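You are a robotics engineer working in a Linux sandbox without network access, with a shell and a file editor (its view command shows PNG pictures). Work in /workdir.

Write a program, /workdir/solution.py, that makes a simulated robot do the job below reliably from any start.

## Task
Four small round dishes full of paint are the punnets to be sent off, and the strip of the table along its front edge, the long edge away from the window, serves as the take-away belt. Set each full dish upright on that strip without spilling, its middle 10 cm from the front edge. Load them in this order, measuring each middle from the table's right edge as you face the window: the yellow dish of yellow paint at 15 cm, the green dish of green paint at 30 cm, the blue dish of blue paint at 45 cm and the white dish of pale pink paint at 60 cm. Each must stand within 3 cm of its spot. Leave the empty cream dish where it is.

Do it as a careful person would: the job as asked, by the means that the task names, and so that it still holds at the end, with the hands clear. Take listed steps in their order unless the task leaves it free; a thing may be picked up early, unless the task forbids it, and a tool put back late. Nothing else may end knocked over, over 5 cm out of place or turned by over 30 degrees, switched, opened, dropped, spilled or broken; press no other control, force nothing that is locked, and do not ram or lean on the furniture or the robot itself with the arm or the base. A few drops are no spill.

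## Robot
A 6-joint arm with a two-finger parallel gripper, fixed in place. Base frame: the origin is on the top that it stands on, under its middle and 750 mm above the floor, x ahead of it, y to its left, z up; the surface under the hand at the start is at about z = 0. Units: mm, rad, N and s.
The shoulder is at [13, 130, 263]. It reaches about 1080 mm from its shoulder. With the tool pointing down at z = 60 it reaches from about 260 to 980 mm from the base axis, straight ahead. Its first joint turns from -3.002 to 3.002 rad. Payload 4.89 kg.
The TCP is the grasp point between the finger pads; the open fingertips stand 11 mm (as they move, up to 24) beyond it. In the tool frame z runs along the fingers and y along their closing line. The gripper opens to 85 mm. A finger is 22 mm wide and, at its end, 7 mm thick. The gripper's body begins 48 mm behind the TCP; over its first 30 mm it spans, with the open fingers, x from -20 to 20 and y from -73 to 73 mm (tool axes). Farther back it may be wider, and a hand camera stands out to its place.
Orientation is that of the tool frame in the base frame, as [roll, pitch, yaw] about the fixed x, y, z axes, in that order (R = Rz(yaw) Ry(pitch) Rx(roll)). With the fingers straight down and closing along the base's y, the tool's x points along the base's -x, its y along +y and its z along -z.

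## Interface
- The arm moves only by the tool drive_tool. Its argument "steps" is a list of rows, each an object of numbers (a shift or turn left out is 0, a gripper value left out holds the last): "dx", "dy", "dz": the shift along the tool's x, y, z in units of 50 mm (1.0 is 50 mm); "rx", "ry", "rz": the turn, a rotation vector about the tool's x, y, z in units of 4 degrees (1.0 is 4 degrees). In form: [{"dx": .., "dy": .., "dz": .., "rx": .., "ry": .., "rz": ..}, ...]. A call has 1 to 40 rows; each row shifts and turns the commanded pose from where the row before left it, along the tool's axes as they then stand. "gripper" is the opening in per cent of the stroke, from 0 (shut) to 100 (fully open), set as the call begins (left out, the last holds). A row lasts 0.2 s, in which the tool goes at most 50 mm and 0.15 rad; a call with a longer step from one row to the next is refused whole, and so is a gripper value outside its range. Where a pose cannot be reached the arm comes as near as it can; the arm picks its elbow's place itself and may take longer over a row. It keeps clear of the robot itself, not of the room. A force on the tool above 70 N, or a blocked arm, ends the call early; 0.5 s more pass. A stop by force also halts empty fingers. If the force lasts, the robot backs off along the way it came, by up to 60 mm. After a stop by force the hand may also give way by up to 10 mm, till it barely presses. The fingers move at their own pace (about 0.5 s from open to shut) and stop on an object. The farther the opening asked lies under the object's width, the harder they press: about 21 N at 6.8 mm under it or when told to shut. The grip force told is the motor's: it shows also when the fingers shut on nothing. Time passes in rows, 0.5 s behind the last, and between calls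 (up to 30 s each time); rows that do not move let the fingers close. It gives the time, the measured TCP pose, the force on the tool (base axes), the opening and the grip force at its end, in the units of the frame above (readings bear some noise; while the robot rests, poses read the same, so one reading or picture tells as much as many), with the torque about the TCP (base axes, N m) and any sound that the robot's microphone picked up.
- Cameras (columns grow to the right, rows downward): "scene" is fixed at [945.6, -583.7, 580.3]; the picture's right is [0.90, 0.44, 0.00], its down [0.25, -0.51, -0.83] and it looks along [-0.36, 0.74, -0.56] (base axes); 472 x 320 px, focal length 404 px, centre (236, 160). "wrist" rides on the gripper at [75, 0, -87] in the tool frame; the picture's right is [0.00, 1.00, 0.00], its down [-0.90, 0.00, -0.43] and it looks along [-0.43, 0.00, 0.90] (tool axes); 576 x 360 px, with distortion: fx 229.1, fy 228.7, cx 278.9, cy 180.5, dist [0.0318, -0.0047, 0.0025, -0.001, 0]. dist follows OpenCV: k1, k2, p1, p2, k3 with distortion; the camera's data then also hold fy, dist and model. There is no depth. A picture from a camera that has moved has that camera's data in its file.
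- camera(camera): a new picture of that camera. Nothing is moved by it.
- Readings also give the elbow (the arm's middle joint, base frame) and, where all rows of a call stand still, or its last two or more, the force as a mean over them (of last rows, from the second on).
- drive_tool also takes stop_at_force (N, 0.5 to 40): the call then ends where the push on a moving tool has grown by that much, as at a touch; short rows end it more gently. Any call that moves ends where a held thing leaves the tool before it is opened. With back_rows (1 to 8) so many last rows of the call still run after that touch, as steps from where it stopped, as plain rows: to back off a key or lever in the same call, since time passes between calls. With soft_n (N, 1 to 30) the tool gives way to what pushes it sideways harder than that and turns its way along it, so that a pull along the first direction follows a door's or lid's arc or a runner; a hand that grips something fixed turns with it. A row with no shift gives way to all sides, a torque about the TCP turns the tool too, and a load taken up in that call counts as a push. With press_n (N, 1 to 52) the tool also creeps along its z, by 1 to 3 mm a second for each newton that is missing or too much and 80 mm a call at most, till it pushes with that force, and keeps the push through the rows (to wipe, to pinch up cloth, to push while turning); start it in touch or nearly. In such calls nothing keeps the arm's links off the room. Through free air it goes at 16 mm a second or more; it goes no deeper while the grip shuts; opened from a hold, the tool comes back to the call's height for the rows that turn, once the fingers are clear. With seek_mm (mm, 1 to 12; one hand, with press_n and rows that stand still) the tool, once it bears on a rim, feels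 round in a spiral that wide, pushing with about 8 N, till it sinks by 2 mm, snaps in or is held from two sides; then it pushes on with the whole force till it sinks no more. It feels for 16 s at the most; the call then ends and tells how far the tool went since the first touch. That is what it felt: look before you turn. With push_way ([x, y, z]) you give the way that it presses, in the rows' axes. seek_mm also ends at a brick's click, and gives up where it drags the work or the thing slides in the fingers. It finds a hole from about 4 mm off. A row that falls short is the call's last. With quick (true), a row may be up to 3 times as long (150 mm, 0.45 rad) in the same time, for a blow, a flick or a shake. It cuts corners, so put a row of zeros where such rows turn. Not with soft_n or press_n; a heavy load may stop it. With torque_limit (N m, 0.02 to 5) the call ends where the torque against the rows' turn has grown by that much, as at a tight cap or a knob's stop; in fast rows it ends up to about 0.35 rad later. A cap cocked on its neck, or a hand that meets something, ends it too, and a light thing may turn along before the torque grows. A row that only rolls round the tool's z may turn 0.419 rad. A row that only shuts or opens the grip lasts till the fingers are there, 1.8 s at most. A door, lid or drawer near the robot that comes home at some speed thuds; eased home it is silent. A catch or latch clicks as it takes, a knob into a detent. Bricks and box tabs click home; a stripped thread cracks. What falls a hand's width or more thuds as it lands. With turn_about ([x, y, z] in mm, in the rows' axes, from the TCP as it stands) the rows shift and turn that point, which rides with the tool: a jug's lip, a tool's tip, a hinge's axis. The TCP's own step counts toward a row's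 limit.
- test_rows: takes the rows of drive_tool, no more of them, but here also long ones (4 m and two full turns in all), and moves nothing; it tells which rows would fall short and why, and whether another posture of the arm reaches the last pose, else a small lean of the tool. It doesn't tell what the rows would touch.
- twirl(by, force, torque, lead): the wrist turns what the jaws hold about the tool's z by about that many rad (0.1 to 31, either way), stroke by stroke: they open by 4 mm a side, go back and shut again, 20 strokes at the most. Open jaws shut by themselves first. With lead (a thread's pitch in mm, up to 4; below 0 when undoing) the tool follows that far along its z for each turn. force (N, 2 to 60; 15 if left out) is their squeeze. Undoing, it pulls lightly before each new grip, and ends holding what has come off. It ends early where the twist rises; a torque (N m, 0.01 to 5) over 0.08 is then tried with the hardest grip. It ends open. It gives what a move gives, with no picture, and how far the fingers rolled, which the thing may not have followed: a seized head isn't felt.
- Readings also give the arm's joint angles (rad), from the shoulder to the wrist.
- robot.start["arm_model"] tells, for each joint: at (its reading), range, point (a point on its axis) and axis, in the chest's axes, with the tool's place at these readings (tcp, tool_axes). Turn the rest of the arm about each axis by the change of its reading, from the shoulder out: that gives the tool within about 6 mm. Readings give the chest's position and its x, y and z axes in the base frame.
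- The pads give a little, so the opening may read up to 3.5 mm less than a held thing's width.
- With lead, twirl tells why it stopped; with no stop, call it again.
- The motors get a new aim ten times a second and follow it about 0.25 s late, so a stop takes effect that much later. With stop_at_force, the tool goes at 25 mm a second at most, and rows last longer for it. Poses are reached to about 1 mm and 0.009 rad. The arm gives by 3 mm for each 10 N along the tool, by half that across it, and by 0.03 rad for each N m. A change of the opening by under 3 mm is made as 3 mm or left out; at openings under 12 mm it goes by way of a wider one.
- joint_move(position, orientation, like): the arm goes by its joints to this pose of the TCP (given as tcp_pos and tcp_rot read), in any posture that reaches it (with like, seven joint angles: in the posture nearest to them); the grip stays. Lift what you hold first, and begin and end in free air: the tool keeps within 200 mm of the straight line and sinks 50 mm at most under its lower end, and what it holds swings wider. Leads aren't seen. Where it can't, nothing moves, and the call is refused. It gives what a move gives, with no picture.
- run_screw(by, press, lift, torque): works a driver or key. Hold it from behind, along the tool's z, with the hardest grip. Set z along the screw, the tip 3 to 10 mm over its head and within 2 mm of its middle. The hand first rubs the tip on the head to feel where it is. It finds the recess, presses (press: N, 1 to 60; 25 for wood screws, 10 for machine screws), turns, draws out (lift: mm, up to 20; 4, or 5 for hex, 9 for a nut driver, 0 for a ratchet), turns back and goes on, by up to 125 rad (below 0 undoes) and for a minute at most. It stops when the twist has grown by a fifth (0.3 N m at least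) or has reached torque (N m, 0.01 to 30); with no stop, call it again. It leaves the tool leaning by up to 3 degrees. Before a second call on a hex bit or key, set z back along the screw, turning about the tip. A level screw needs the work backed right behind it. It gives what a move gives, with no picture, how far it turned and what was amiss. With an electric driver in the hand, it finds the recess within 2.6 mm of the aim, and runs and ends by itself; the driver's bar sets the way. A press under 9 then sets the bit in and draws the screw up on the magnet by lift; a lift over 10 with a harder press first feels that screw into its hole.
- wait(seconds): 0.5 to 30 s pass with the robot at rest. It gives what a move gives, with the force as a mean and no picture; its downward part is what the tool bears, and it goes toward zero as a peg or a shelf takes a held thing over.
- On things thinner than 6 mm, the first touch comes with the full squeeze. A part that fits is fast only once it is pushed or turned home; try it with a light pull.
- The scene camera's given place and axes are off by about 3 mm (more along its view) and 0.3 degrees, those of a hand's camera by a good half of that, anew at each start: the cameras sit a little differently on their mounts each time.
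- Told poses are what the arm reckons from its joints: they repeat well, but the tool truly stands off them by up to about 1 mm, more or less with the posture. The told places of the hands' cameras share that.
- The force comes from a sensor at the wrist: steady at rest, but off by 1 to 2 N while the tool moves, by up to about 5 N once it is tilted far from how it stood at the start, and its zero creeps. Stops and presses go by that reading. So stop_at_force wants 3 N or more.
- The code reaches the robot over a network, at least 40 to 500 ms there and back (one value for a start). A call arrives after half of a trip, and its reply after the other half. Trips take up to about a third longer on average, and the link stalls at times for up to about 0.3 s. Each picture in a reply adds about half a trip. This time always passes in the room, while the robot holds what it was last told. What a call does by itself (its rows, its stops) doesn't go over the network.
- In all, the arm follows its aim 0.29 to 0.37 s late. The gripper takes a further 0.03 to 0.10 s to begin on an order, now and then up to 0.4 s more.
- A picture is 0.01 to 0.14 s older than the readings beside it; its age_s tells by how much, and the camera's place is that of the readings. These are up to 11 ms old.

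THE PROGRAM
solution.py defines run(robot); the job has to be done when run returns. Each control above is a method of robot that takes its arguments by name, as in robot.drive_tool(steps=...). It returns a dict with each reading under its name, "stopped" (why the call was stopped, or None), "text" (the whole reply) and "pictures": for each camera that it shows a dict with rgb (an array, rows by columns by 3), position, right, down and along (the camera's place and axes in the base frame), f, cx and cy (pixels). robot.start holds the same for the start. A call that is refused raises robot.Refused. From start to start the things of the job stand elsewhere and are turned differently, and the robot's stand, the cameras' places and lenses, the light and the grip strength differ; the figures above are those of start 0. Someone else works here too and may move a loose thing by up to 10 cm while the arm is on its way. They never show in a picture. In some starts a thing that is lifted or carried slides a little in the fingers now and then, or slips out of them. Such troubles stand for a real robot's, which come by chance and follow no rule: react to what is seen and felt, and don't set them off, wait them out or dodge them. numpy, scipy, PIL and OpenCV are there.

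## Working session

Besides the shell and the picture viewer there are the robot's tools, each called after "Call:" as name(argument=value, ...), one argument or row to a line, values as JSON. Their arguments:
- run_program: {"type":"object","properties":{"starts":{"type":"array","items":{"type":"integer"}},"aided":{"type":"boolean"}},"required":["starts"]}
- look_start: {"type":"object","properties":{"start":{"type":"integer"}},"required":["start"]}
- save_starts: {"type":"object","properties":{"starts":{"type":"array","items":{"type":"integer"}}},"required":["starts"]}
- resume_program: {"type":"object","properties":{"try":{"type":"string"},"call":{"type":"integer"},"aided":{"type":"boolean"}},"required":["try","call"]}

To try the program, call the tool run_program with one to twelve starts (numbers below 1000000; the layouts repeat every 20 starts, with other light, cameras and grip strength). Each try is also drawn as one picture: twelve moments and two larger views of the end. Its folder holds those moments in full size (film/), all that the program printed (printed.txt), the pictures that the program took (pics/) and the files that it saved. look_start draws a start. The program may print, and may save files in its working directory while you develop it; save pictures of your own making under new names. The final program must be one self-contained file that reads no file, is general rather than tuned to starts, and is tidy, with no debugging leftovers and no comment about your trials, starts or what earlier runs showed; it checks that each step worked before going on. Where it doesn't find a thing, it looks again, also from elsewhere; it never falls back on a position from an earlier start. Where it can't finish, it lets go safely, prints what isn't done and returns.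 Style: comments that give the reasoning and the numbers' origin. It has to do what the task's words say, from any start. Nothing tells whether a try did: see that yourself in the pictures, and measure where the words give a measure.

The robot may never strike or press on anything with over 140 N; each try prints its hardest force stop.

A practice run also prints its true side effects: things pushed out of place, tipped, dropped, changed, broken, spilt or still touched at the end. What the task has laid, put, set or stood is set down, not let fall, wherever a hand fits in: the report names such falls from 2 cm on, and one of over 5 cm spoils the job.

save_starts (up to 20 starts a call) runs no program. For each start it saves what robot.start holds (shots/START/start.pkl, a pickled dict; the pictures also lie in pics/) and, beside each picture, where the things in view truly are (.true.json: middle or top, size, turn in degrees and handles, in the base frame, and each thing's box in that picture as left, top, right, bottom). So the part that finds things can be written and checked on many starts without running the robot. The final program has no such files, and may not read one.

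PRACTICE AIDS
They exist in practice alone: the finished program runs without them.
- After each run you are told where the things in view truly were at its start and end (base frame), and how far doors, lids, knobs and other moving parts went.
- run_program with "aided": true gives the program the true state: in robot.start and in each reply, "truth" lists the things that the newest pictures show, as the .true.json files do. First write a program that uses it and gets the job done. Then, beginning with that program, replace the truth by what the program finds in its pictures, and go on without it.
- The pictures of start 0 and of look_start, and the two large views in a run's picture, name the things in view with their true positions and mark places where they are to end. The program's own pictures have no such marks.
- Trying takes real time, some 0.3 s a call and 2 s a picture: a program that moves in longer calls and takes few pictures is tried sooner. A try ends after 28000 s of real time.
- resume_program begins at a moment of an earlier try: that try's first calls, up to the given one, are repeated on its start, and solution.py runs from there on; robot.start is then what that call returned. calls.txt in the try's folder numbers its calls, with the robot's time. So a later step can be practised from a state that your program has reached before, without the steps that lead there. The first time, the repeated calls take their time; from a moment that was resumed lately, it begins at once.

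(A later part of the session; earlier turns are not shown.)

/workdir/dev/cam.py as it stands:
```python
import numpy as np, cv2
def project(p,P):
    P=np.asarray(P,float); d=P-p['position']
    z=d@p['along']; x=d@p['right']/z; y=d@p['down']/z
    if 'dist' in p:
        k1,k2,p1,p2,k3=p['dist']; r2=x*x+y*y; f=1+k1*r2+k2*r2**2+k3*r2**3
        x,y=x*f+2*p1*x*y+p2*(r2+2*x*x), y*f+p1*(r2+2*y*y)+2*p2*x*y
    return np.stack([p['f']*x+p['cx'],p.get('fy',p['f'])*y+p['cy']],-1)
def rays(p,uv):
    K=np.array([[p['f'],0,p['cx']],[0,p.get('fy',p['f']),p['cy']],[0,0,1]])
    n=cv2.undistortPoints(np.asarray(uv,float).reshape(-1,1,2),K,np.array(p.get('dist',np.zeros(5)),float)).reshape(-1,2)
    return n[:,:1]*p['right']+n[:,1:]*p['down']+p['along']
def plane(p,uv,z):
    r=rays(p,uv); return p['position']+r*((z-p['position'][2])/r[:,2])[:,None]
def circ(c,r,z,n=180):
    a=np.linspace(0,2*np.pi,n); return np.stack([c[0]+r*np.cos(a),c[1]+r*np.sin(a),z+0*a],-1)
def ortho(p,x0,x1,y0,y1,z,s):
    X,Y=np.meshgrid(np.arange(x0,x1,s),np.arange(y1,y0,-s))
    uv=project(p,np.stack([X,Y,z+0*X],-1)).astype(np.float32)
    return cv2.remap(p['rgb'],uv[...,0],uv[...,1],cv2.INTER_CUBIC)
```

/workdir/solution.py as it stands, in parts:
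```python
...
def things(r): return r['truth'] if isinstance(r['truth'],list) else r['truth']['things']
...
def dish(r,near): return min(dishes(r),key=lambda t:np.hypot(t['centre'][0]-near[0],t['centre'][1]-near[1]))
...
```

```bash
cd /workdir; python3 -c "
import pickle,numpy as np,cv2,glob
from PIL import Image
ims=[]
for s,i in ((2,11),(3,11),(15,11),(1,12),(18,4),(15,1)):
    r=pickle.load(open(f'runs/004_start{s}/snap{i:02d}.pkl','rb'))
    print(s,r['tag'],r['read']['joint angles'],r['read']['stopped'],[ (t['name'],t.get('centre')) for t in r['truth']][:3]); 
    if s in (1,2): print(r['read']['text'])
    ims.append(r['pictures']['wrist']['rgb'])
Image.fromarray(np.vstack([np.hstack(ims[i:i+2]) for i in (0,2,4)])).save('dev/a.png')
"
```

```text
2 above [-0.627, -0.133, 0.0, 2.787, 2.902, 1.395, 0.97] None []
t: 49.9
tcp_pos: [392.6, -22.8, 131.7]
tcp_rot: [2.838, -0.002, 1.567]
wrist_force: [0.0, 0.4, -0.5]
wrist_torque: [-0.02, 0.0, 0.01]
gripper_width: 20.8
finger_force: 0.0
joint angles: [-0.627, -0.133, 0.0, 2.787, 2.902, 1.395, 0.97]
elbow: [18.0, 39.0, 684.0]
out of reach, approached as far as the arm can: row 6 (row 6: the arm would meet the robot's body; short by 9.0 mm and 0.0 rad)
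joints allow a turn about the tool's z of: [0.0, -4.014]
chest position: [0.1, -0.0, 263.0]
chest axes: [[1.0, 0.0, 0.0], [0.0, 1.0, 0.0], [0.0, 0.0, 1.0]]
3 above [-0.36, -0.009, 0.0, 2.698, 2.979, 1.464, 1.227] None []
15 above [-0.401, 0.099, 0.0, 2.576, 2.958, 1.45, 1.185] None []
1 hover [-0.414, 0.241, 0.0, 2.773, 3.29, 1.45, 1.175] None [('mixing dish', [641.0, 40.0, 15.0]), ('painting table', None), ('mixing dish', [910.0, 51.0, 15.0])]
t: 52.9
tcp_pos: [412.1, 23.9, 82.8]
tcp_rot: [2.842, -0.002, 1.571]
wrist_force: [-0.1, -0.2, 0.6]
wrist_torque: [0.01, 0.03, 0.02]
gripper_width: 20.9
finger_force: 0.0
joint angles: [-0.414, 0.241, 0.0, 2.773, 3.29, 1.45, 1.175]
elbow: [156.0, -34.1, 676.1]
out of reach, approached as far as the arm can: row 2 (row 2: the arm would meet the robot's body; short by 14.0 mm and 0.0 rad)
joints allow a turn about the tool's z of: [1.745, -4.189]
chest position: [0.1, 0.3, 262.8]
chest axes: [[1.0, 0.0, 0.0], [0.0, 1.0, 0.0], [0.0, 0.0, 1.0]]
18 held [-0.115, 0.916, 0.0, 1.393, 2.608, 1.534, 1.461] None [('mixing dish', [619.0, 46.0, 15.0]), ('mixing dish', [910.0, 51.0, 27.0]), ('mixing dish', [804.0, 63.0, 15.0])]
15 survey2 [-0.314, 0.644, 0.0, 1.162, 1.984, 1.292, 1.251] None [('mixing dish', [713.0, 21.0, 15.0]), ('mixing dish', [1010.0, 50.0, 15.0]), ('mixing dish', [850.0, 50.0, 15.0])]
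```

View /workdir/dev/a.png

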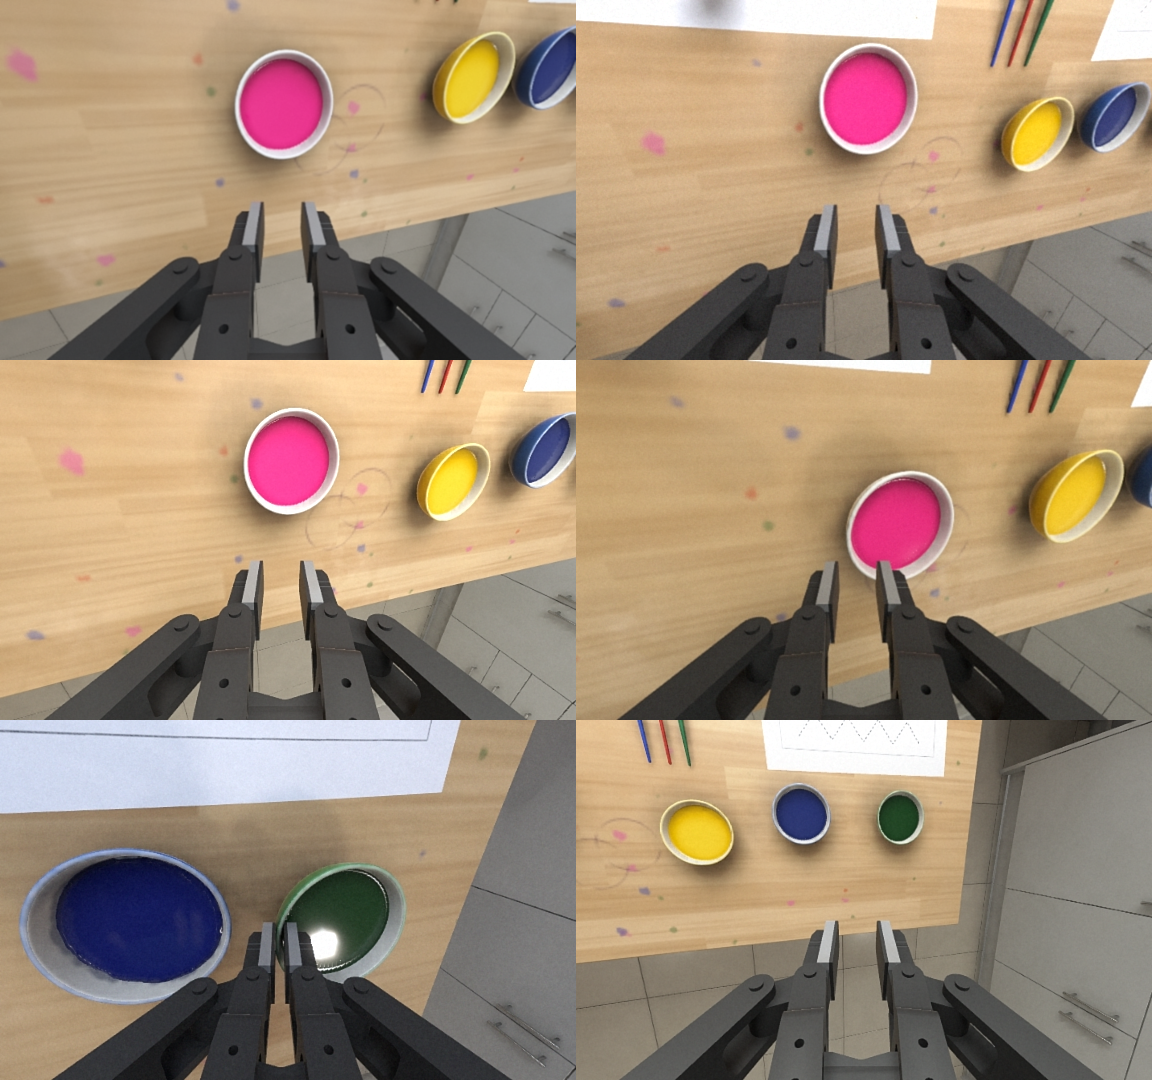

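View /workdir/runs/004_start1/film.png

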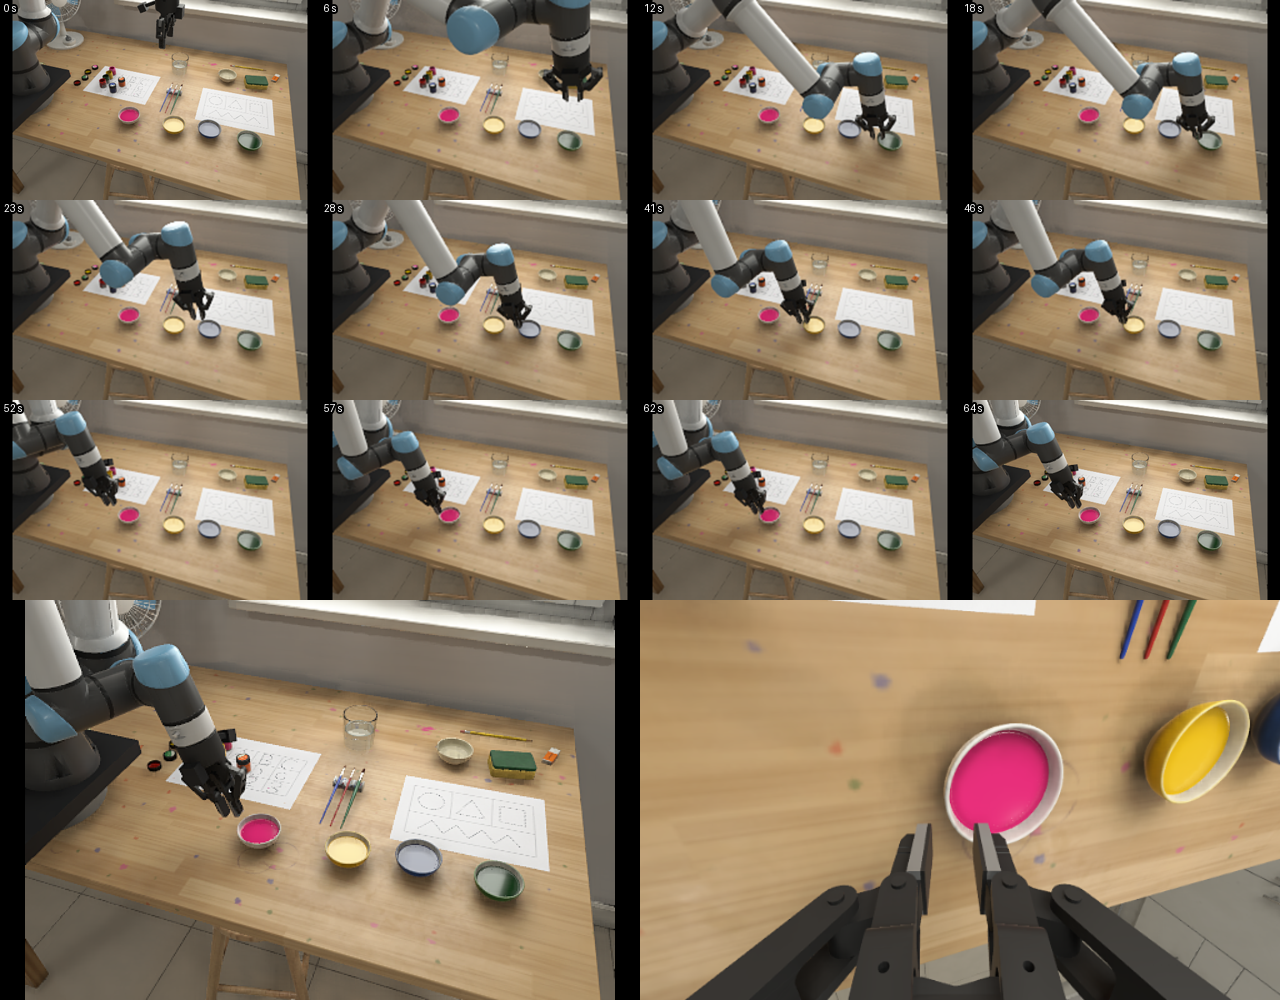

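```bash
cd /workdir; cat > dev/stats.py <<'E'
import sys; sys.path.insert(0,'dev')
from cam import *
import pickle,glob
np.set_printoptions(precision=2,suppress=True,linewidth=200)
def samp(p,P):
    uv=project(p,P).astype(np.float32); return cv2.remap(p['rgb'],uv[None,:,0],uv[None,:,1],cv2.INTER_LINEAR)[0]
def hsv(c): return cv2.cvtColor(np.float32(c)[None,None]/255,cv2.COLOR_RGB2HSV)[0,0]
for d in sorted(glob.glob('runs/004_*')):
    r=pickle.load(open(d+'/snap00.pkl','rb')); p=r['pictures']['wrist']
    ds=sorted([t['centre'] for t in r['truth'] if t['name']=='mixing dish' and t['centre'][1]<300])
    s=d[-7:]
    for c in ds: s+=' '+str(hsv(np.median(samp(p,circ(c,18,20)),0)))
    w=np.median(samp(p,circ((700,-70),50,0)),0); f=np.median(samp(p,circ((450,-230),40,0)),0);pa=np.median(samp(p,circ((880,180),40,0)),0)
    print(s,'wood',w,hsv(w)[:2],'floor',f,'paper',pa)
from PIL import Image
ims=[pickle.load(open(f'runs/004_start{s}/snap{i:02d}.pkl','rb'))['pictures']['wrist']['rgb'] for s in (2,15,18) for i in (0,1)]
Image.fromarray(np.vstack([np.hstack(ims[i:i+2]) for i in (0,2,4)])).save('dev/a.png')
E
python3 dev/stats.py
```

```text
_start1 [335.68   0.82   0.91] [47.63  0.95  0.95] [229.18   0.63   0.38] [121.94   0.49   0.25] wood [195.  163.  117.5] [35.23  0.4 ] floor [140.  132.  116.5] paper [250. 251. 250.]
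start10 [333.53   0.86   0.85] [46.98  0.92  0.9 ] [230.4    0.66   0.37] [124.     0.52   0.23] wood [183. 153. 111.] [35.    0.39] floor [136. 125. 108.] paper [239. 241. 243.]
start14 [333.72   0.84   0.78] [46.21  0.92  0.82] [231.58   0.67   0.33] [126.67   0.55   0.19] wood [163. 131.  98.] [30.46  0.4 ] floor [106.  97.  89.] paper [219. 216. 221.]
start15 [334.48   0.82   0.85] [47.12  0.92  0.87] [230.16   0.66   0.36] [125.81   0.55   0.22] wood [170. 140. 100.] [34.29  0.41] floor [111. 103.  91.] paper [243. 244. 247.]
start18 [330.24   0.85   0.87] [48.39  0.92  0.92] [230.83   0.67   0.42] [129.38   0.51   0.25] wood [200. 172. 137.] [33.33  0.31] floor [146.5 136.  124. ] paper [245. 251. 255.]
_start2 [331.98   0.82   0.8 ] [48.6   0.93  0.85] [230.48   0.66   0.38] [130.     0.54   0.22] wood [172. 148. 114.] [35.17  0.34] floor [118. 113. 105.] paper [218. 225. 236.]
start26 [331.63   0.81   0.98] [48.97  0.92  1.  ] [230.27   0.65   0.45] [128.57   0.51   0.27] wood [216. 185. 144.] [34.17  0.33] floor [150. 139. 123.] paper [254. 255. 255.]
_start3 [332.06   0.82   0.98] [47.14  0.9   0.97] [230.43   0.65   0.42] [127.27   0.53   0.24] wood [192.  160.  121.5] [32.77  0.37] floor [122. 111.  98.] paper [254. 254. 254.]
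_start4 [332.47   0.8    0.95] [47.74  0.91  0.99] [230.27   0.67   0.44] [130.29   0.53   0.26] wood [206.5 176.5 137. ] [34.1   0.34] floor [143. 133. 120.] paper [254. 255. 255.]
_start7 [332.16   0.79   0.96] [47.62  0.9   0.98] [230.83   0.67   0.42] [132.     0.54   0.25] wood [190. 160. 122.] [33.53  0.36] floor [129.  123.  115.5] paper [255. 255. 255.]
```

View /workdir/dev/a.png

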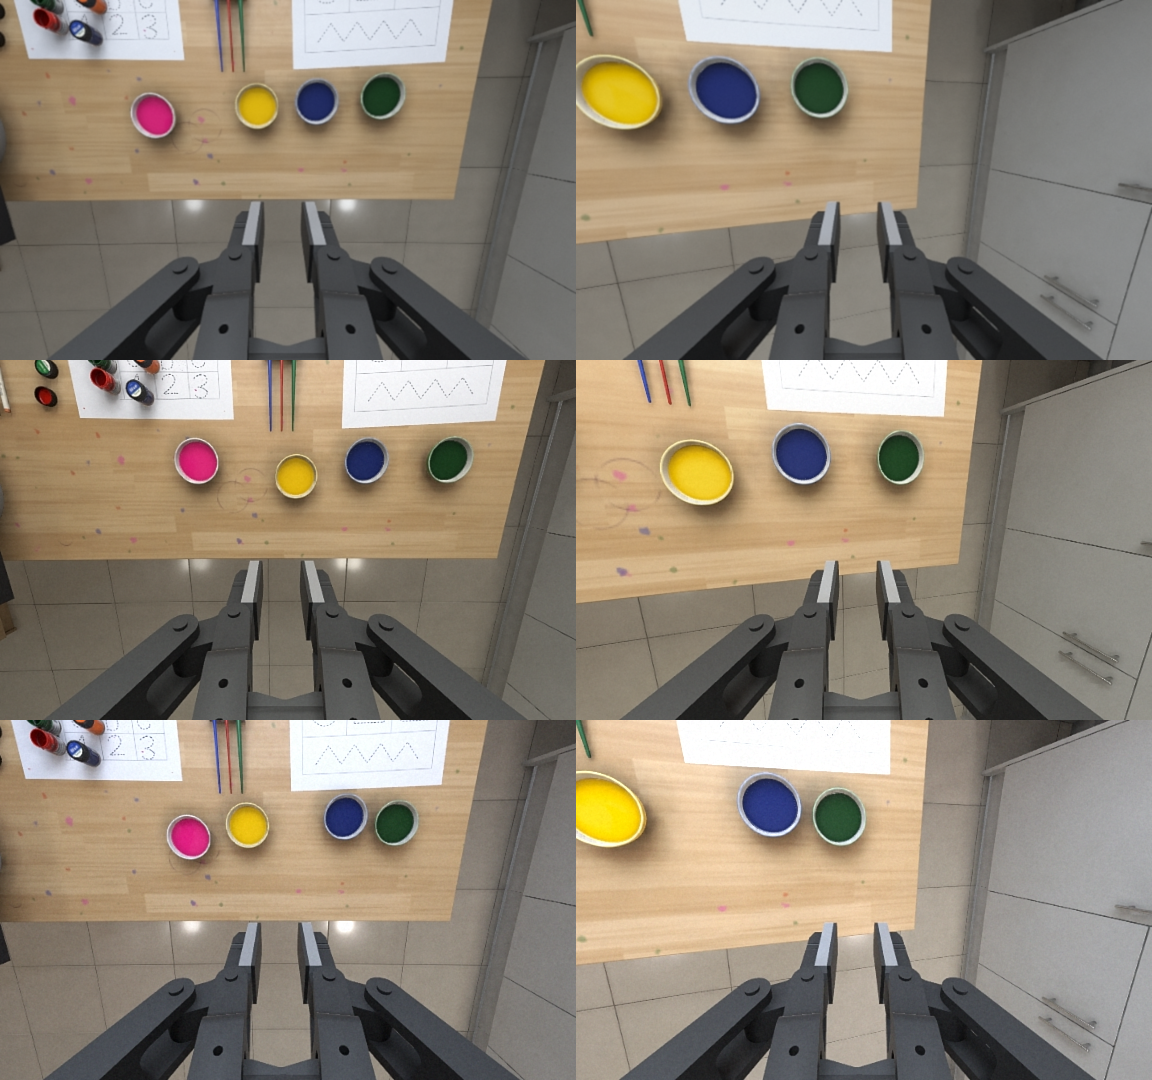

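```bash
cd /workdir; cat > dev/p1.py <<'E'
"""Load four dishes of paint onto the strip along the table's front edge.

A dish is as wide as the open jaws, so it is pinched by its wall, above the
paint, with the hand leaning as the wall leans. It is carried slowly and just
clear of the table, round the other dishes rather than over them, so that one
that slips has neither far to fall nor room to tip. The table's edges and the
dishes are found in the hand camera's pictures, afresh before every step.

Units are mm, degrees and newtons; places are in the base frame.
"""
import cv2
import numpy as np
from scipy import ndimage, optimize, sparse
from scipy.sparse.csgraph import dijkstra
from scipy.spatial.transform import Rotation

# The task: the loading order, with each middle's distance from the right edge.
ORDER = {"yellow": 150.0, "green": 300.0, "blue": 450.0, "pink": 600.0}
FROM_FRONT = 100.0
ALLOWED = 30.0
GOOD = 12.0             # set a dish anew beyond this: leaves room for measuring errors

# A dish, as measured in close pictures.
RIM_RADIUS, RIM_INSIDE, RIM_HEIGHT = 42.5, 39.5, 30.0
PAINT_RADIUS, PAINT_HEIGHT = 37.0, 20.0
WALL_LEAN = 17.3        # from the vertical; jaws at this lean hold the dish level
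WALL_RADIUS = 37.7      # to the wall's middle, at the fingertips' height

# Hue (degrees), its tolerance and the least saturation of each paint. The
# wood's hue, about 34, is close to yellow, but it is only 0.4 saturated.
PAINTS = {"yellow": (49, 11, 0.62), "green": (128, 40, 0.25),
          "blue": (230, 25, 0.35), "pink": (332, 22, 0.40)}

# The area that is mapped: all that the arm can reach on this part of the table.
CELL = 2.5
MAP_X, MAP_Y = np.arange(200, 1300, CELL), np.arange(-300, 350, CELL)
MAP = np.stack(np.meshgrid(MAP_X, MAP_Y), -1)


def at_height(xy, z):
    xy = np.asarray(xy, float)
    return np.concatenate([xy, np.full(xy.shape[:-1] + (1,), float(z))], -1)


def length(vectors):
    return np.linalg.norm(vectors, axis=-1)


def heading(degrees):
    return np.stack([np.cos(np.radians(degrees)), np.sin(np.radians(degrees))], -1)


# ---------------------------------------------------------------- seeing

class View:
    """A picture of the hand camera, with the hand itself masked out."""

    def __init__(self, picture, tcp, tool_axes, opening):
        self.picture = picture
        self.eye = np.array(picture["position"], float)
        self.axes = np.array([picture[k] for k in ("right", "down", "along")], float)
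        self.rgb = np.array(picture["rgb"], np.float32)
        # The outline (tool y, z) of the nearly shut fingers and their links,
        # on the face that looks at the camera, 11 mm off the tool's axis.
        half = [(opening / 2 + 10, 27), (opening / 2 + 15, -12), (45, -14), (72, -60)]
        outline = [(11, y, z) for y, z in half] + [(11, -y, z) for y, z in half[::-1]]
        corners = self.pixels(tcp + np.array(outline) @ tool_axes.T)
        hand = np.zeros(self.rgb.shape[:2], np.uint8)
        cv2.fillPoly(hand, [np.round(corners).astype(np.int32)], 1)
        self.rgb[hand > 0] = np.nan

    def pixels(self, points):
        """Project by OpenCV's lens model; what is far out of view gets -9."""
        seen = (points - self.eye) @ self.axes.T
        depth = np.maximum(seen[..., 2], 1e-3)
        x, y = seen[..., 0] / depth, seen[..., 1] / depth
        r2 = x * x + y * y
        k1, k2, p1, p2, k3 = self.picture.get("dist", np.zeros(5))
        radial = 1 + r2 * (k1 + r2 * (k2 + r2 * k3))
        u = x * radial + 2 * p1 * x * y + p2 * (r2 + 2 * x * x)
        v = y * radial + 2 * p2 * x * y + p1 * (r2 + 2 * y * y)
        f = self.picture["f"]
        uv = np.stack([f * u + self.picture["cx"],
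                       self.picture.get("fy", f) * v + self.picture["cy"]], -1)
        # The model folds back into the picture beyond about 70 degrees.
        return np.where((r2 < 6)[..., None], uv, -9.0)

    def colours(self, xy, z):
        """The colours at a grid of places at height z; NaN where none is seen."""
        # The told centre counts from a pixel's corner, remap from its middle.
        uv = (self.pixels(at_height(xy, z)) - 0.5).astype(np.float32)
        return cv2.remap(self.rgb, uv[..., 0], uv[..., 1], cv2.INTER_LINEAR,
                         borderMode=cv2.BORDER_CONSTANT, borderValue=(np.nan,) * 3)

    def along_rays(self, xy, z_from, z_to):
        """Where the rays through places at one height meet another height."""
        scale = (self.eye[2] - z_to) / (self.eye[2] - z_from)
        return self.eye[:2] + (xy - self.eye[:2]) * scale, scale


def is_paint(rgb, name):
    hue, tolerance, saturation = PAINTS[name]
    hsv = cv2.cvtColor(np.nan_to_num(rgb) / 255, cv2.COLOR_RGB2HSV)
    return ((abs((hsv[..., 0] - hue + 180) % 360 - 180) < tolerance)
            & (hsv[..., 1] > saturation) & (hsv[..., 2] > 0.06))


def outside_paint(view, xy, middle, lift):
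    """How far places at the paint's level lie outside the paint that shows.

    That is the paint's disc, less what the near side of the rim hides.
    """
    rim, scale = view.along_rays(middle, RIM_HEIGHT + lift, PAINT_HEIGHT + lift)
    return np.maximum(length(xy - middle) - PAINT_RADIUS,
                      length(xy - rim) - RIM_INSIDE * scale)


def paint_outline(view, name, middle, lift, reach):
    """Points where paint meets the pale wall, within reach of the expected outline."""
    spokes = heading(np.arange(0, 360, 4.0))
    expected = middle + PAINT_RADIUS * spokes
    expected -= spokes * outside_paint(view, expected, middle, lift)[:, None]
    step = 0.25
    offsets = np.arange(-reach - 3, reach + 3, step)
    places = expected[:, None] + offsets[:, None] * spokes[:, None]
    rgb = view.colours(places, PAINT_HEIGHT + lift)
    # Each paint is dark in one channel at least; the wall is pale in all.
    rise = ndimage.gaussian_filter1d(rgb.min(-1), 0.5 / step, axis=1, order=1) / step
    paint = is_paint(rgb, name)
    behind = int(3 / step)
    rise = np.where(paint[:, :-behind], np.nan_to_num(rise[:, behind:]), 0)
    # Take the innermost clear step: the rim and the table make further ones.
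    peak = (rise == ndimage.maximum_filter1d(rise, 9, axis=1))
    peak &= rise > np.maximum(0.5 * rise.max(1, keepdims=True), 6)
    peak[:, [0, -1]] = False
    rows = np.flatnonzero(peak.any(1))
    return places[rows, peak[rows].argmax(1) + behind], len(spokes)


def fit_dish(view, name, middle, lift=0.0, held=False):
    """Fit a dish to its paint's outline: (x, y, lift), or None if it is none.

    A dish that stands has a known height; for a held one that is fitted too.
    """
    pose = np.array([*middle, lift], float)
    free = 3 if held else 2
    for reach in (9, 5, 3):
        points, spokes = paint_outline(view, name, pose[:2], pose[2], reach)
        if len(points) < 0.3 * spokes:
            return None
        level = PAINT_HEIGHT + pose[2]

        def misfit(guess):
            height = guess[2] if held else lift
            moved, _ = view.along_rays(points, level, PAINT_HEIGHT + height)
            return outside_paint(view, moved, guess[:2], height)

        fit = optimize.least_squares(misfit, pose[:free], loss="soft_l1", f_scale=0.5)
        pose[:free] = fit.x
    # Glare and fingers may hide parts, but half of the outline has to fit.
    return pose if np.sum(abs(fit.fun) < 1.8) >= 0.5 * spokes else None


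def find_dish(view, name):
    """The middle of the dish with this paint, or None if the view doesn't show it."""
    rgb = view.colours(MAP, PAINT_HEIGHT)
    paint = is_paint(rgb, name).astype(np.float32)
    span = np.arange(-60, 61, CELL)
    radius = np.hypot(*np.meshgrid(span, span))
    disc, ring = radius < PAINT_RADIUS - 2, (radius > RIM_RADIUS + 5) & (radius < 60)
    match = cv2.filter2D(paint, -1, disc / disc.sum() - ring / ring.sum())
    for _ in range(3):
        best = np.unravel_index(match.argmax(), match.shape)
        if match[best] < 0.3:       # a paint jar's mouth covers a fifth of the disc
            break
        pose = fit_dish(view, name, MAP[best])
        if pose is not None:
            return pose[:2]
        match[length(MAP - MAP[best]) < RIM_RADIUS] = 0
    return None


def warmth(rgb):
    """Red over blue: 0.4 to 0.55 on the wood, half of that at most on the floor."""
    return np.log((rgb[..., 0] + 5) / (rgb[..., 2] + 5))


def wood_colour(rgb):
    """The wood's colour: it is the commonest warm one in a view of the table."""
    seen = rgb[np.isfinite(rgb[..., 0])]
    warm = warmth(seen)
    return np.median(seen[warm > np.percentile(warm, 60)], 0)


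def edge_points(view, outward):
    """Where the wood ends for good, going along the map's x (1, 0) or -y (0, -1)."""
    rgb = cv2.GaussianBlur(view.colours(MAP, 0), (3, 3), 0)
    wood, places = wood_colour(rgb), MAP
    if outward[1]:
        rgb, places = rgb[::-1].transpose(1, 0, 2), MAP[::-1].transpose(1, 0, 2)
    warm, level = warmth(rgb), warmth(wood)
    points = []
    for line, colours, where in zip(warm, rgb, places):
        # The mean warmth over 10 mm before and behind each place.
        mean = np.convolve(line, np.ones(4) / 4, "same")
        before, behind = np.roll(mean, 3), np.roll(mean, -3)
        # Paper ends the wood too, but it is far bluer than wood or floor.
        paper = np.roll(colours[:, 2], -3) > 1.35 * wood[2]
        drop = np.where((before > 0.65 * level) & (behind < 0.7 * before) & ~paper,
                        before - behind, 0)
        drop[:6] = drop[-6:] = 0
        if drop.any():
            last = np.flatnonzero(drop)[-1]
            first = max(last - 8, 0)
            fall = np.nan_to_num(-np.diff(line[first:last + 2])).clip(0) ** 2
            if fall.any():
                index = first + 0.5 + fall @ np.arange(len(fall)) / fall.sum()
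                points.append(where[0] + index * (where[1] - where[0]))
    return np.reshape(points, (-1, 2))


def fit_edge(points, outward):
    """The straight edge that most points lie on: (outward normal, offset) or None."""
    if len(points) == 0:
        return None
    nominal = np.degrees(np.arctan2(outward[1], outward[0]))
    best = np.zeros(len(points), bool)
    for normal in heading(nominal + np.arange(-15, 15.1, 0.5)):
        depth = points @ normal
        near = abs(depth[:, None] - depth) < 3
        if near.sum(1).max() > best.sum():
            best = near[near.sum(1).argmax()]
    if best.sum() * CELL < 150:     # longer than any side of the small things
        return None
    middle = points[best].mean(0)
    normal = np.linalg.svd(points[best] - middle, full_matrices=False)[2][1]
    normal *= np.sign(normal @ outward)
    return normal, normal @ middle


def find_clutter(view, dishes):
    """The map's cells that hold something other than wood, paper or a full dish."""
    rgb = cv2.GaussianBlur(view.colours(MAP, 8), (3, 3), 0) + 5
    wood = wood_colour(rgb)
    # Shade, glare and paper leave a colour between the wood's and grey.
    tint = np.log(rgb[..., [0, 2]] / rgb[..., [1]])
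    wood_tint = np.log(wood[[0, 2]] / wood[1])
    share = np.clip(tint @ wood_tint / (wood_tint @ wood_tint), -0.3, 2.0)
    odd = (length(tint - share[..., None] * wood_tint) > 0.16) | (rgb[..., 1] < 0.3 * wood[1])
    for middle in dishes:
        shown, scale = view.along_rays(middle, RIM_HEIGHT, 8)
        odd &= (length(MAP - shown) > RIM_RADIUS * scale + 6) & (length(MAP - middle) > RIM_RADIUS)
    # Dried drops of paint are flat, and smaller than any of the loose things.
    labels, _ = ndimage.label(odd, np.ones((3, 3)))
    for number, box in enumerate(ndimage.find_objects(labels), 1):
        if max(part.stop - part.start for part in box) * CELL < 28:
            odd[box] &= labels[box] != number
    return odd
E
cat > dev/ev.py <<'E'
import sys; sys.path.insert(0,'dev')
from p1 import *
import pickle,glob,time,collections
np.set_printoptions(precision=1,suppress=True,linewidth=200)
def mk(r):
    rd=r['read']; return View(r['pictures']['wrist'],np.array(rd['tcp_pos']),Rotation.from_euler('xyz',rd['tcp_rot']).as_matrix(),rd['gripper_width'])
if __name__=='__main__':
  E=collections.defaultdict(list); t0=time.time()
  for d in sorted(glob.glob('runs/004_*')):
    snaps=[pickle.load(open(f,'rb')) for f in sorted(glob.glob(d+'/snap*.pkl'))]
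    ds=sorted([t['centre'] for t in snaps[0]['truth'] if t['name']=='mixing dish' and t['centre'][1]<300])
    T=dict(zip(['pink','yellow','blue','green'],np.array(ds)))
    s=d[-7:]; k=-1; 
    for r in snaps:
        v=mk(r)
        for t in r['truth']:
            if t['name']=='mixing dish':
                for n in T:
                    if length(T[n][:2]-t['centre'][:2])<30: T[n]=np.array(t['centre'])
        if r['tag'].startswith('survey'):
            f=fit_edge(edge_points(v,(0,-1)),(0,-1)); g=fit_edge(edge_points(v,(1,0)),(1,0))
            s+=' | corner %s ang %.1f %.1f'%(np.linalg.solve([f[0],g[0]],[f[1],g[1]]),np.degrees(f[0][0]),np.degrees(g[0][1]))
            for n in T:
                c=find_dish(v,n)
                if c is None: s+=' no-'+n
                else: E[r['tag']].append(c-T[n][:2])
        else:
            if r['tag']=='above': k+=1
            n=['green','blue','yellow','pink'][k]
            if r['tag']=='held':
                c=fit_dish(v,n,T[n][:2],11,True); e=None if c is None else c-T[n]+[0,0,15]
            else:
                c=find_dish(v,n); e=None if c is None else c-T[n][:2]
            if e is None: s+=' FAIL %s %s'%(r['tag'],n)
            else: E[r['tag']].append(e); E[r['tag']+d[-2:]].append(e)
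    print(s)
  for k,e in E.items():
    e=np.array(e); print(k,len(e),'mean',e.mean(0),'sd',e.std(0),'max',abs(e).max(0))
  print(time.time()-t0)
E
python3 dev/ev.py
```

```text
_start1 | corner [1073.8 -158.6] ang 0.4 0.4 | corner [1072.6 -159.9] ang 0.3 0.3 no-pink FAIL hover green
start10 | corner [1122.4 -161.7] ang 0.0 -0.1 | corner [1121.2 -162.9] ang -0.2 -0.2 no-pink FAIL hover green
start14 | corner [1174.7 -160.4] ang 0.2 0.1 | corner [1173.4 -162. ] ang 0.1 0.1 no-pink FAIL hover yellow
start15 | corner [1168.8 -157. ] ang 0.2 -0.3 | corner [1170.8 -158.3] ang 0.2 -0.2 no-pink
start18 | corner [1068.7 -159.9] ang 0.1 -0.1 | corner [1069.5 -160.9] ang 0.1 -0.2 no-pink
_start2 | corner [1073.1 -160.5] ang 0.0 -0.2 | corner [1073.3 -161. ] ang -0.0 -0.2 no-pink FAIL held yellow
start26 | corner [1071.6 -160.2] ang 0.2 0.1 | corner [1072.1 -160.5] ang 0.1 -0.0 no-pink FAIL held pink
_start3 | corner [1128.6 -161.1] ang -0.2 -0.6 | corner [1125.9 -162. ] ang -0.3 -0.6 no-pink FAIL hover green FAIL hover blue FAIL hover yellow
_start4 | corner [1118.8 -162.1] ang 0.0 0.0 | corner [1118.5 -161.4] ang -0.1 -0.2 no-pink
_start7 | corner [1170.8 -163. ] ang -0.1 -0.1 | corner [1170.3 -163. ] ang -0.2 -0.2 no-pink
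survey 40 mean [1.3 0.7] sd [1.8 1.7] max [8.3 5. ]
survey2 30 mean [0.6 0.2] sd [1.4 1.4] max [4.4 3.6]
above 40 mean [ 1.3 -0.5] sd [1.3 1. ] max [3.5 2.3]
abovet1 4 mean [1.6 0.8] sd [0.1 0.1] max [1.7 1. ]
held 34 mean [-4.4  1.4  7.4] sd [2.4 1.2 2.6] max [ 7.9  3.1 14.2]
heldt1 4 mean [-3.3  2.8  7.5] sd [1.8 0.3 1.4] max [4.6 3.1 8.7]
hover 30 mean [ 2.  -1.6] sd [1.5 1.1] max [5.8 3.8]
hovert1 3 mean [ 3.1 -0.2] sd [0.2 0.8] max [3.5 1. ]
above10 4 mean [ 0.2 -1.2] sd [0.1 0.2] max [0.5 1.5]
held10 3 mean [-4.2 -0.1  5.3] sd [2.7 1.1 3.5] max [7.  1.5 8.2]
hover10 2 mean [ 1.8 -3.1] sd [0.2 0. ] max [2.  3.1]
above14 4 mean [ 1.4 -1.5] sd [0.1 0.3] max [1.5 1.9]
hover14 3 mean [ 2.  -2.3] sd [0.2 0.7] max [2.3 2.9]
held14 4 mean [-4.8  0.9  7.4] sd [1.7 0.6 1. ] max [6.8 1.4 8.8]
above15 4 mean [ 2.5 -0.3] sd [0.2 0.2] max [2.9 0.6]
hover15 3 mean [ 2.8 -1.2] sd [0.2 0.2] max [3.1 1.4]
held15 3 mean [-2.1  0.6  5. ] sd [0.  0.2 0.3] max [2.1 0.9 5.3]
above18 4 mean [ 1.4 -0.6] sd [0.6 0.4] max [2.4 1. ]
hover18 4 mean [ 2.8 -1.9] sd [1.8 0.4] max [5.8 2.6]
held18 4 mean [-2.9  1.   7. ] sd [3.1 0.7 1.3] max [6.4 1.8 8.7]
abovet2 4 mean [ 3.3 -0.5] sd [0.1 0.3] max [3.5 0.9]
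hovert2 3 mean [ 4.2 -2.1] sd [0.4 0.3] max [4.5 2.6]
heldt2 2 mean [-1.6  1.4  6.7] sd [1.1 0.  1. ] max [2.6 1.4 7.7]
above26 4 mean [0.3 0.4] sd [0.3 0.3] max [0.8 0.9]
hover26 4 mean [ 1.9 -0.3] sd [0.4 0.5] max [2.4 1.2]
held26 3 mean [-6.2  2.7  8.4] sd [1.  0.2 0.8] max [7.5 2.9 9.6]
abovet3 4 mean [3.  0.9] sd [0.2 0.6] max [3.3 1.7]
heldt3 3 mean [-6.   2.8 13.8] sd [0.7 0.2 0.4] max [ 6.8  3.  14.2]
abovet4 4 mean [-1.  -0.4] sd [0.1 0.2] max [1.2 0.6]
hovert4 4 mean [-0.4 -1.3] sd [0.2 0.5] max [0.6 1.9]
heldt4 4 mean [-6.4  2.   7.3] sd [0.9 0.4 0.7] max [7.9 2.5 8.3]
abovet7 4 mean [ 0.5 -2.2] sd [0.1 0.1] max [0.7 2.3]
hovert7 4 mean [ 0.5 -2.8] sd [0.6 0.7] max [1.1 3.8]
heldt7 4 mean [-5.2 -0.   5.9] sd [1.4 0.3 1.1] max [6.7 0.5 7.2]
5.782969951629639
```

```bash
cd /workdir; cat > dev/viz.py <<'E'
import sys; sys.path.insert(0,'dev')
from ev import *
from PIL import Image
out=[]
for s,i,n in ((3,2,'green'),(3,3,'green'),(3,4,'green'),(3,6,'blue'),(3,9,'yellow'),(3,10,'yellow'),(26,11,'pink'),(26,12,'pink'),(26,13,'pink')):
    r=pickle.load(open(f'runs/004_start{s}/snap{i:02d}.pkl','rb')); v=mk(r)
    tcp=np.array(r['read']['tcp_pos'])
    c=np.array(min([t['centre'] for t in r['truth'] if t['name']=='mixing dish'],key=lambda c:length(c[:2]-tcp[:2]-[45,0])))
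    lift=c[2]-15
    pts,_=paint_outline(v,n,c[:2],lift,5)
    uv=v.pixels(c+[0,0,10]); u0,v0=int(uv[0]-80),int(uv[1]-70); k=3
    im=cv2.resize(r['pictures']['wrist']['rgb'][v0:v0+140,u0:u0+160],None,fx=k,fy=k,interpolation=cv2.INTER_CUBIC)
    for P,col in ((at_height(pts,PAINT_HEIGHT+lift),(255,0,0)),(at_height(c[:2]+37*heading(np.arange(0,360,6)),20+lift),(0,255,255)),(at_height(c[:2]+39.5*heading(np.arange(0,360,6)),30+lift),(0,0,0))):
        for a in (v.pixels(P)-[u0,v0])*k-0.5: cv2.circle(im,(int(a[0]),int(a[1])),1,col,-1)
    out.append(im)
Image.fromarray(np.vstack([np.hstack(out[i:i+3]) for i in (0,3,6)])).save('dev/a.png')
E
python3 dev/viz.py
```

```text
(no output)
```

View /workdir/dev/a.png

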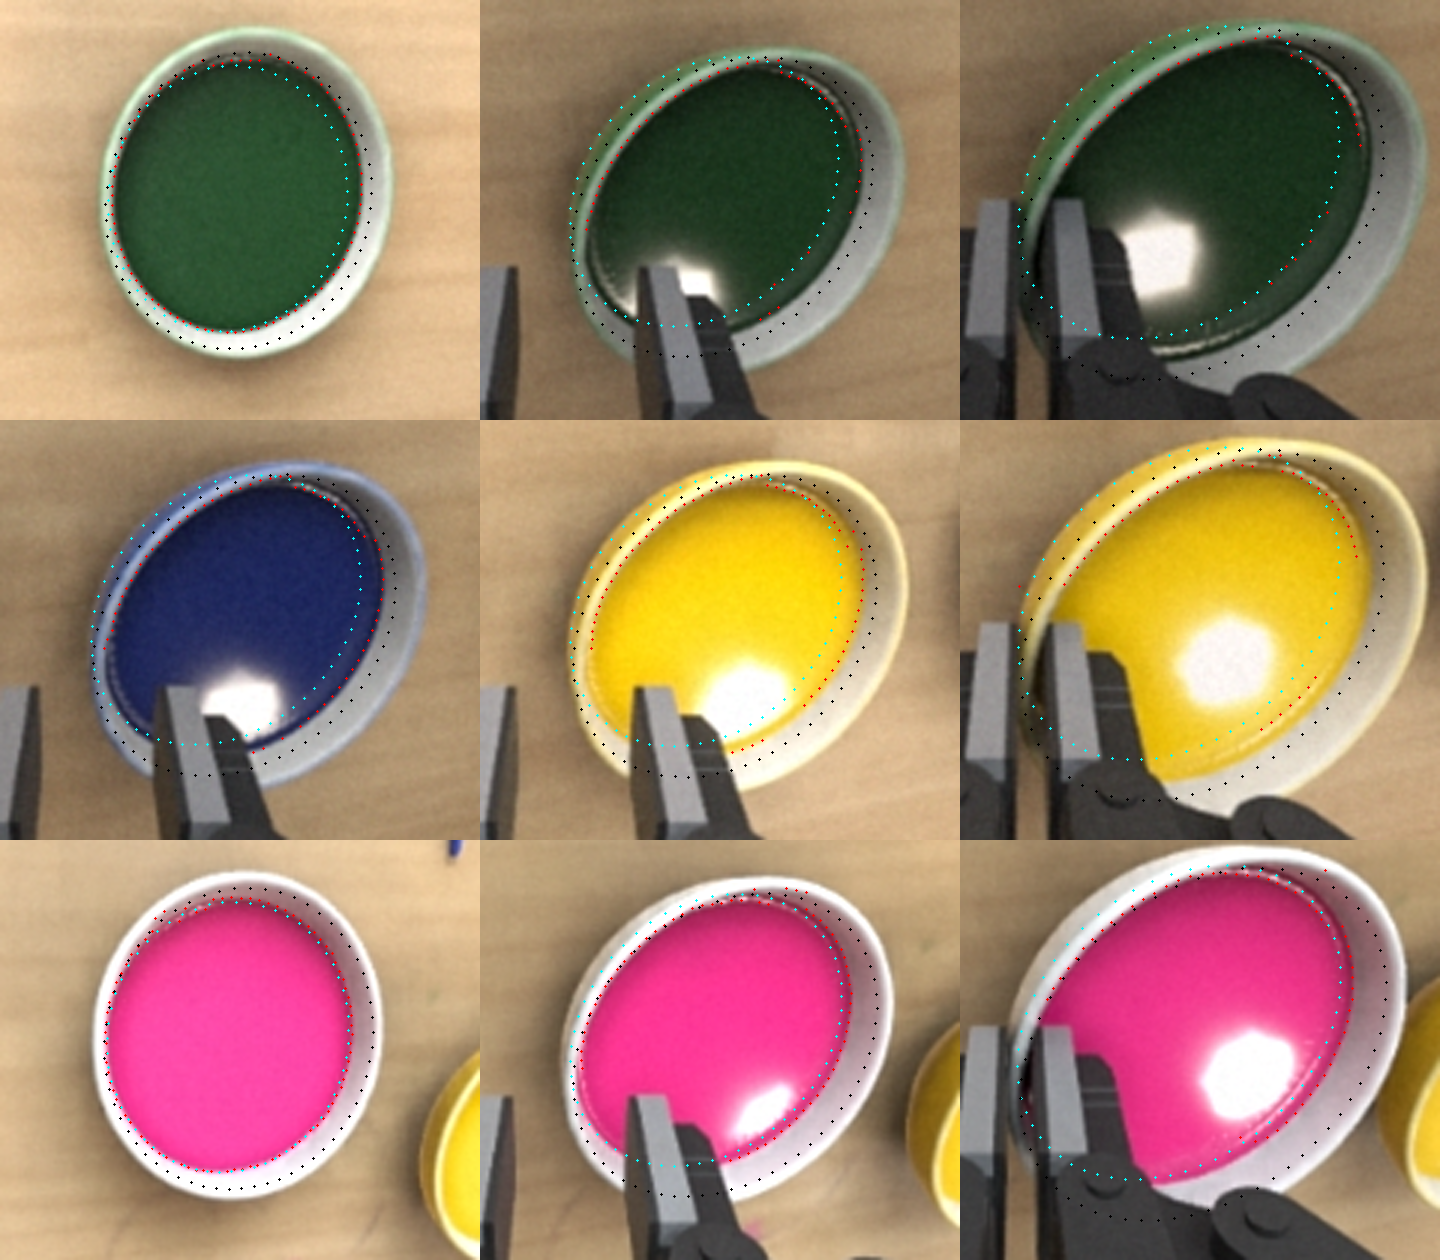

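```bash
cd /workdir; python3 - <<'E'
s=open('dev/p1.py').read()
a=s.index('def paint_outline'); b=s.index('def fit_dish')
s=s[:a]+'''def paint_outline(view, name, middle, lift, reach):
    """Points where paint meets the pale wall, within reach of the expected outline."""
    expected = middle + PAINT_RADIUS * SPOKES
    expected -= SPOKES * outside_paint(view, expected, middle, lift)[:, None]
    step, inner, outer = 0.25, 12, 8       # the windows are 3 and 2 mm long
    offsets = np.arange(-reach - inner * step, reach + outer * step, step)
    places = expected[:, None] + offsets[:, None] * SPOKES[:, None]
    rgb = view.colours(places, PAINT_HEIGHT + lift)
    points = []
    # Each paint is dark in one channel at least; the wall is pale in all.
    for where, pale, paint in zip(places, rgb.min(-1), is_paint(rgb, name)):
        # Ratios of means over windows ignore thin highlights and the wall's shading.
        windows = np.lib.stride_tricks.sliding_window_view(pale + 20, inner + outer)
        ratio = np.nan_to_num(windows[:, inner:].mean(1) / windows[:, :inner].mean(1))
        ratio *= paint[:len(ratio)]
        if ratio.max() > 1.25:
            near = ratio.argmax() + inner + np.arange(-3, 5)
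            rise = np.gradient(ndimage.gaussian_filter1d(pale[near], 1, mode="nearest"))
            points.append(where[near[rise.argmax()]])
    return np.reshape(points, (-1, 2))


'''+s[b:]
s=s.replace("points, spokes = paint_outline","points = paint_outline").replace("0.3 * spokes","0.3 * len(SPOKES)").replace("0.5 * spokes","0.5 * len(SPOKES)")
s=s.replace("# ---------------------------------------------------------------- seeing\n","# ---------------------------------------------------------------- seeing\n\nSPOKES = heading(np.arange(0, 360, 4.0))    # directions in which a dish's outline is sought\n\n")
open('dev/p1.py','w').write(s)
E
cat > dev/joint.py <<'E'
import sys; sys.path.insert(0,'dev')
import p1
from ev import *
p1.PAINT_HEIGHT=21.5; p1.PAINT_RADIUS=37.5
D=[]
dirs=sorted(glob.glob('runs/004_*'))
for j,d in enumerate(dirs):
    snaps=[pickle.load(open(f,'rb')) for f in sorted(glob.glob(d+'/snap*.pkl'))]
    ds=sorted([t['centre'] for t in snaps[0]['truth'] if t['name']=='mixing dish' and t['centre'][1]<300])
    T=dict(zip(['pink','yellow','blue','green'],np.array(ds))); k=-1
    for r in snaps:
        v=mk(r)
        for t in r['truth']:
            if t['name']=='mixing dish':
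                for n in T:
                    if length(T[n][:2]-t['centre'][:2])<30: T[n]=np.array(t['centre'])
        if r['tag']=='above': k+=1
        if r['tag'] in('held','survey'): continue
        R=Rotation.from_euler('xyz',r['read']['tcp_rot']).as_matrix()
        for n in T:
            if length(T[n][:2]-v.eye[:2])>200: continue
            P=paint_outline(v,n,T[n][:2],0,6)
            if len(P)>40: D.append((j,v.eye,R,v.axes,(P-v.eye[:2])/(21.5-v.eye[2]),T[n][:2].copy(),n))
print(len(D))
def res(x):
    RP,ZP,RI=x[:3]; out=[]
    for j,eye,R,A,k,c,n in D:
        o=x[3+6*j:9+6*j]; e=eye+R@o[:3]
        ray=np.c_[k,np.ones(len(k))]@Rotation.from_rotvec(np.radians(R@o[3:])).as_matrix().T; kk=ray[:,:2]/ray[:,2:]
        q=e[:2]+kk*(ZP-e[2]); q2=e[:2]+kk*(29.5-e[2])
        out.append(np.maximum(length(q-c)-RP,length(q2-c)-RI))
    o=x[3:].reshape(-1,6)
    return np.concatenate(out+[(o/[1.7,1.7,1.7,.17,.17,.17]).ravel()*1.0,o[:,:3].mean(0)*10])
f=optimize.least_squares(res,np.r_[37.5,21.5,39.5,np.zeros(60)],loss='soft_l1',f_scale=0.5)
np.set_printoptions(precision=2)
print(f.x[:3]); print(f.x[3:].reshape(-1,6)); print(np.percentile(abs(f.fun),[50,80,90,95]))
E
python3 dev/joint.py
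```

```text
167
[36.91 21.68 39.01]
[[-1.82 -0.91  1.86 -0.04  0.11  0.37]
 [ 0.48  0.99  2.07  0.2   0.04 -0.02]
 [ 0.8   0.09  0.6   0.23  0.1   0.28]
 [ 1.17 -2.23 -0.36 -0.1  -0.29  0.09]
 [-0.27 -1.31  1.35 -0.2   0.07 -0.02]
 [ 0.17 -2.81  0.93 -0.03 -0.03 -0.01]
 [-0.82  0.33  1.54  0.08 -0.02  0.17]
 [-0.2  -0.87  6.73  0.36 -0.54 -0.07]
 [-0.51  1.44  1.42  0.03  0.1  -0.09]
 [ 1.52  0.41 -0.43  0.17  0.11 -0.1 ]]
[0.31 0.65 0.99 1.47]
```

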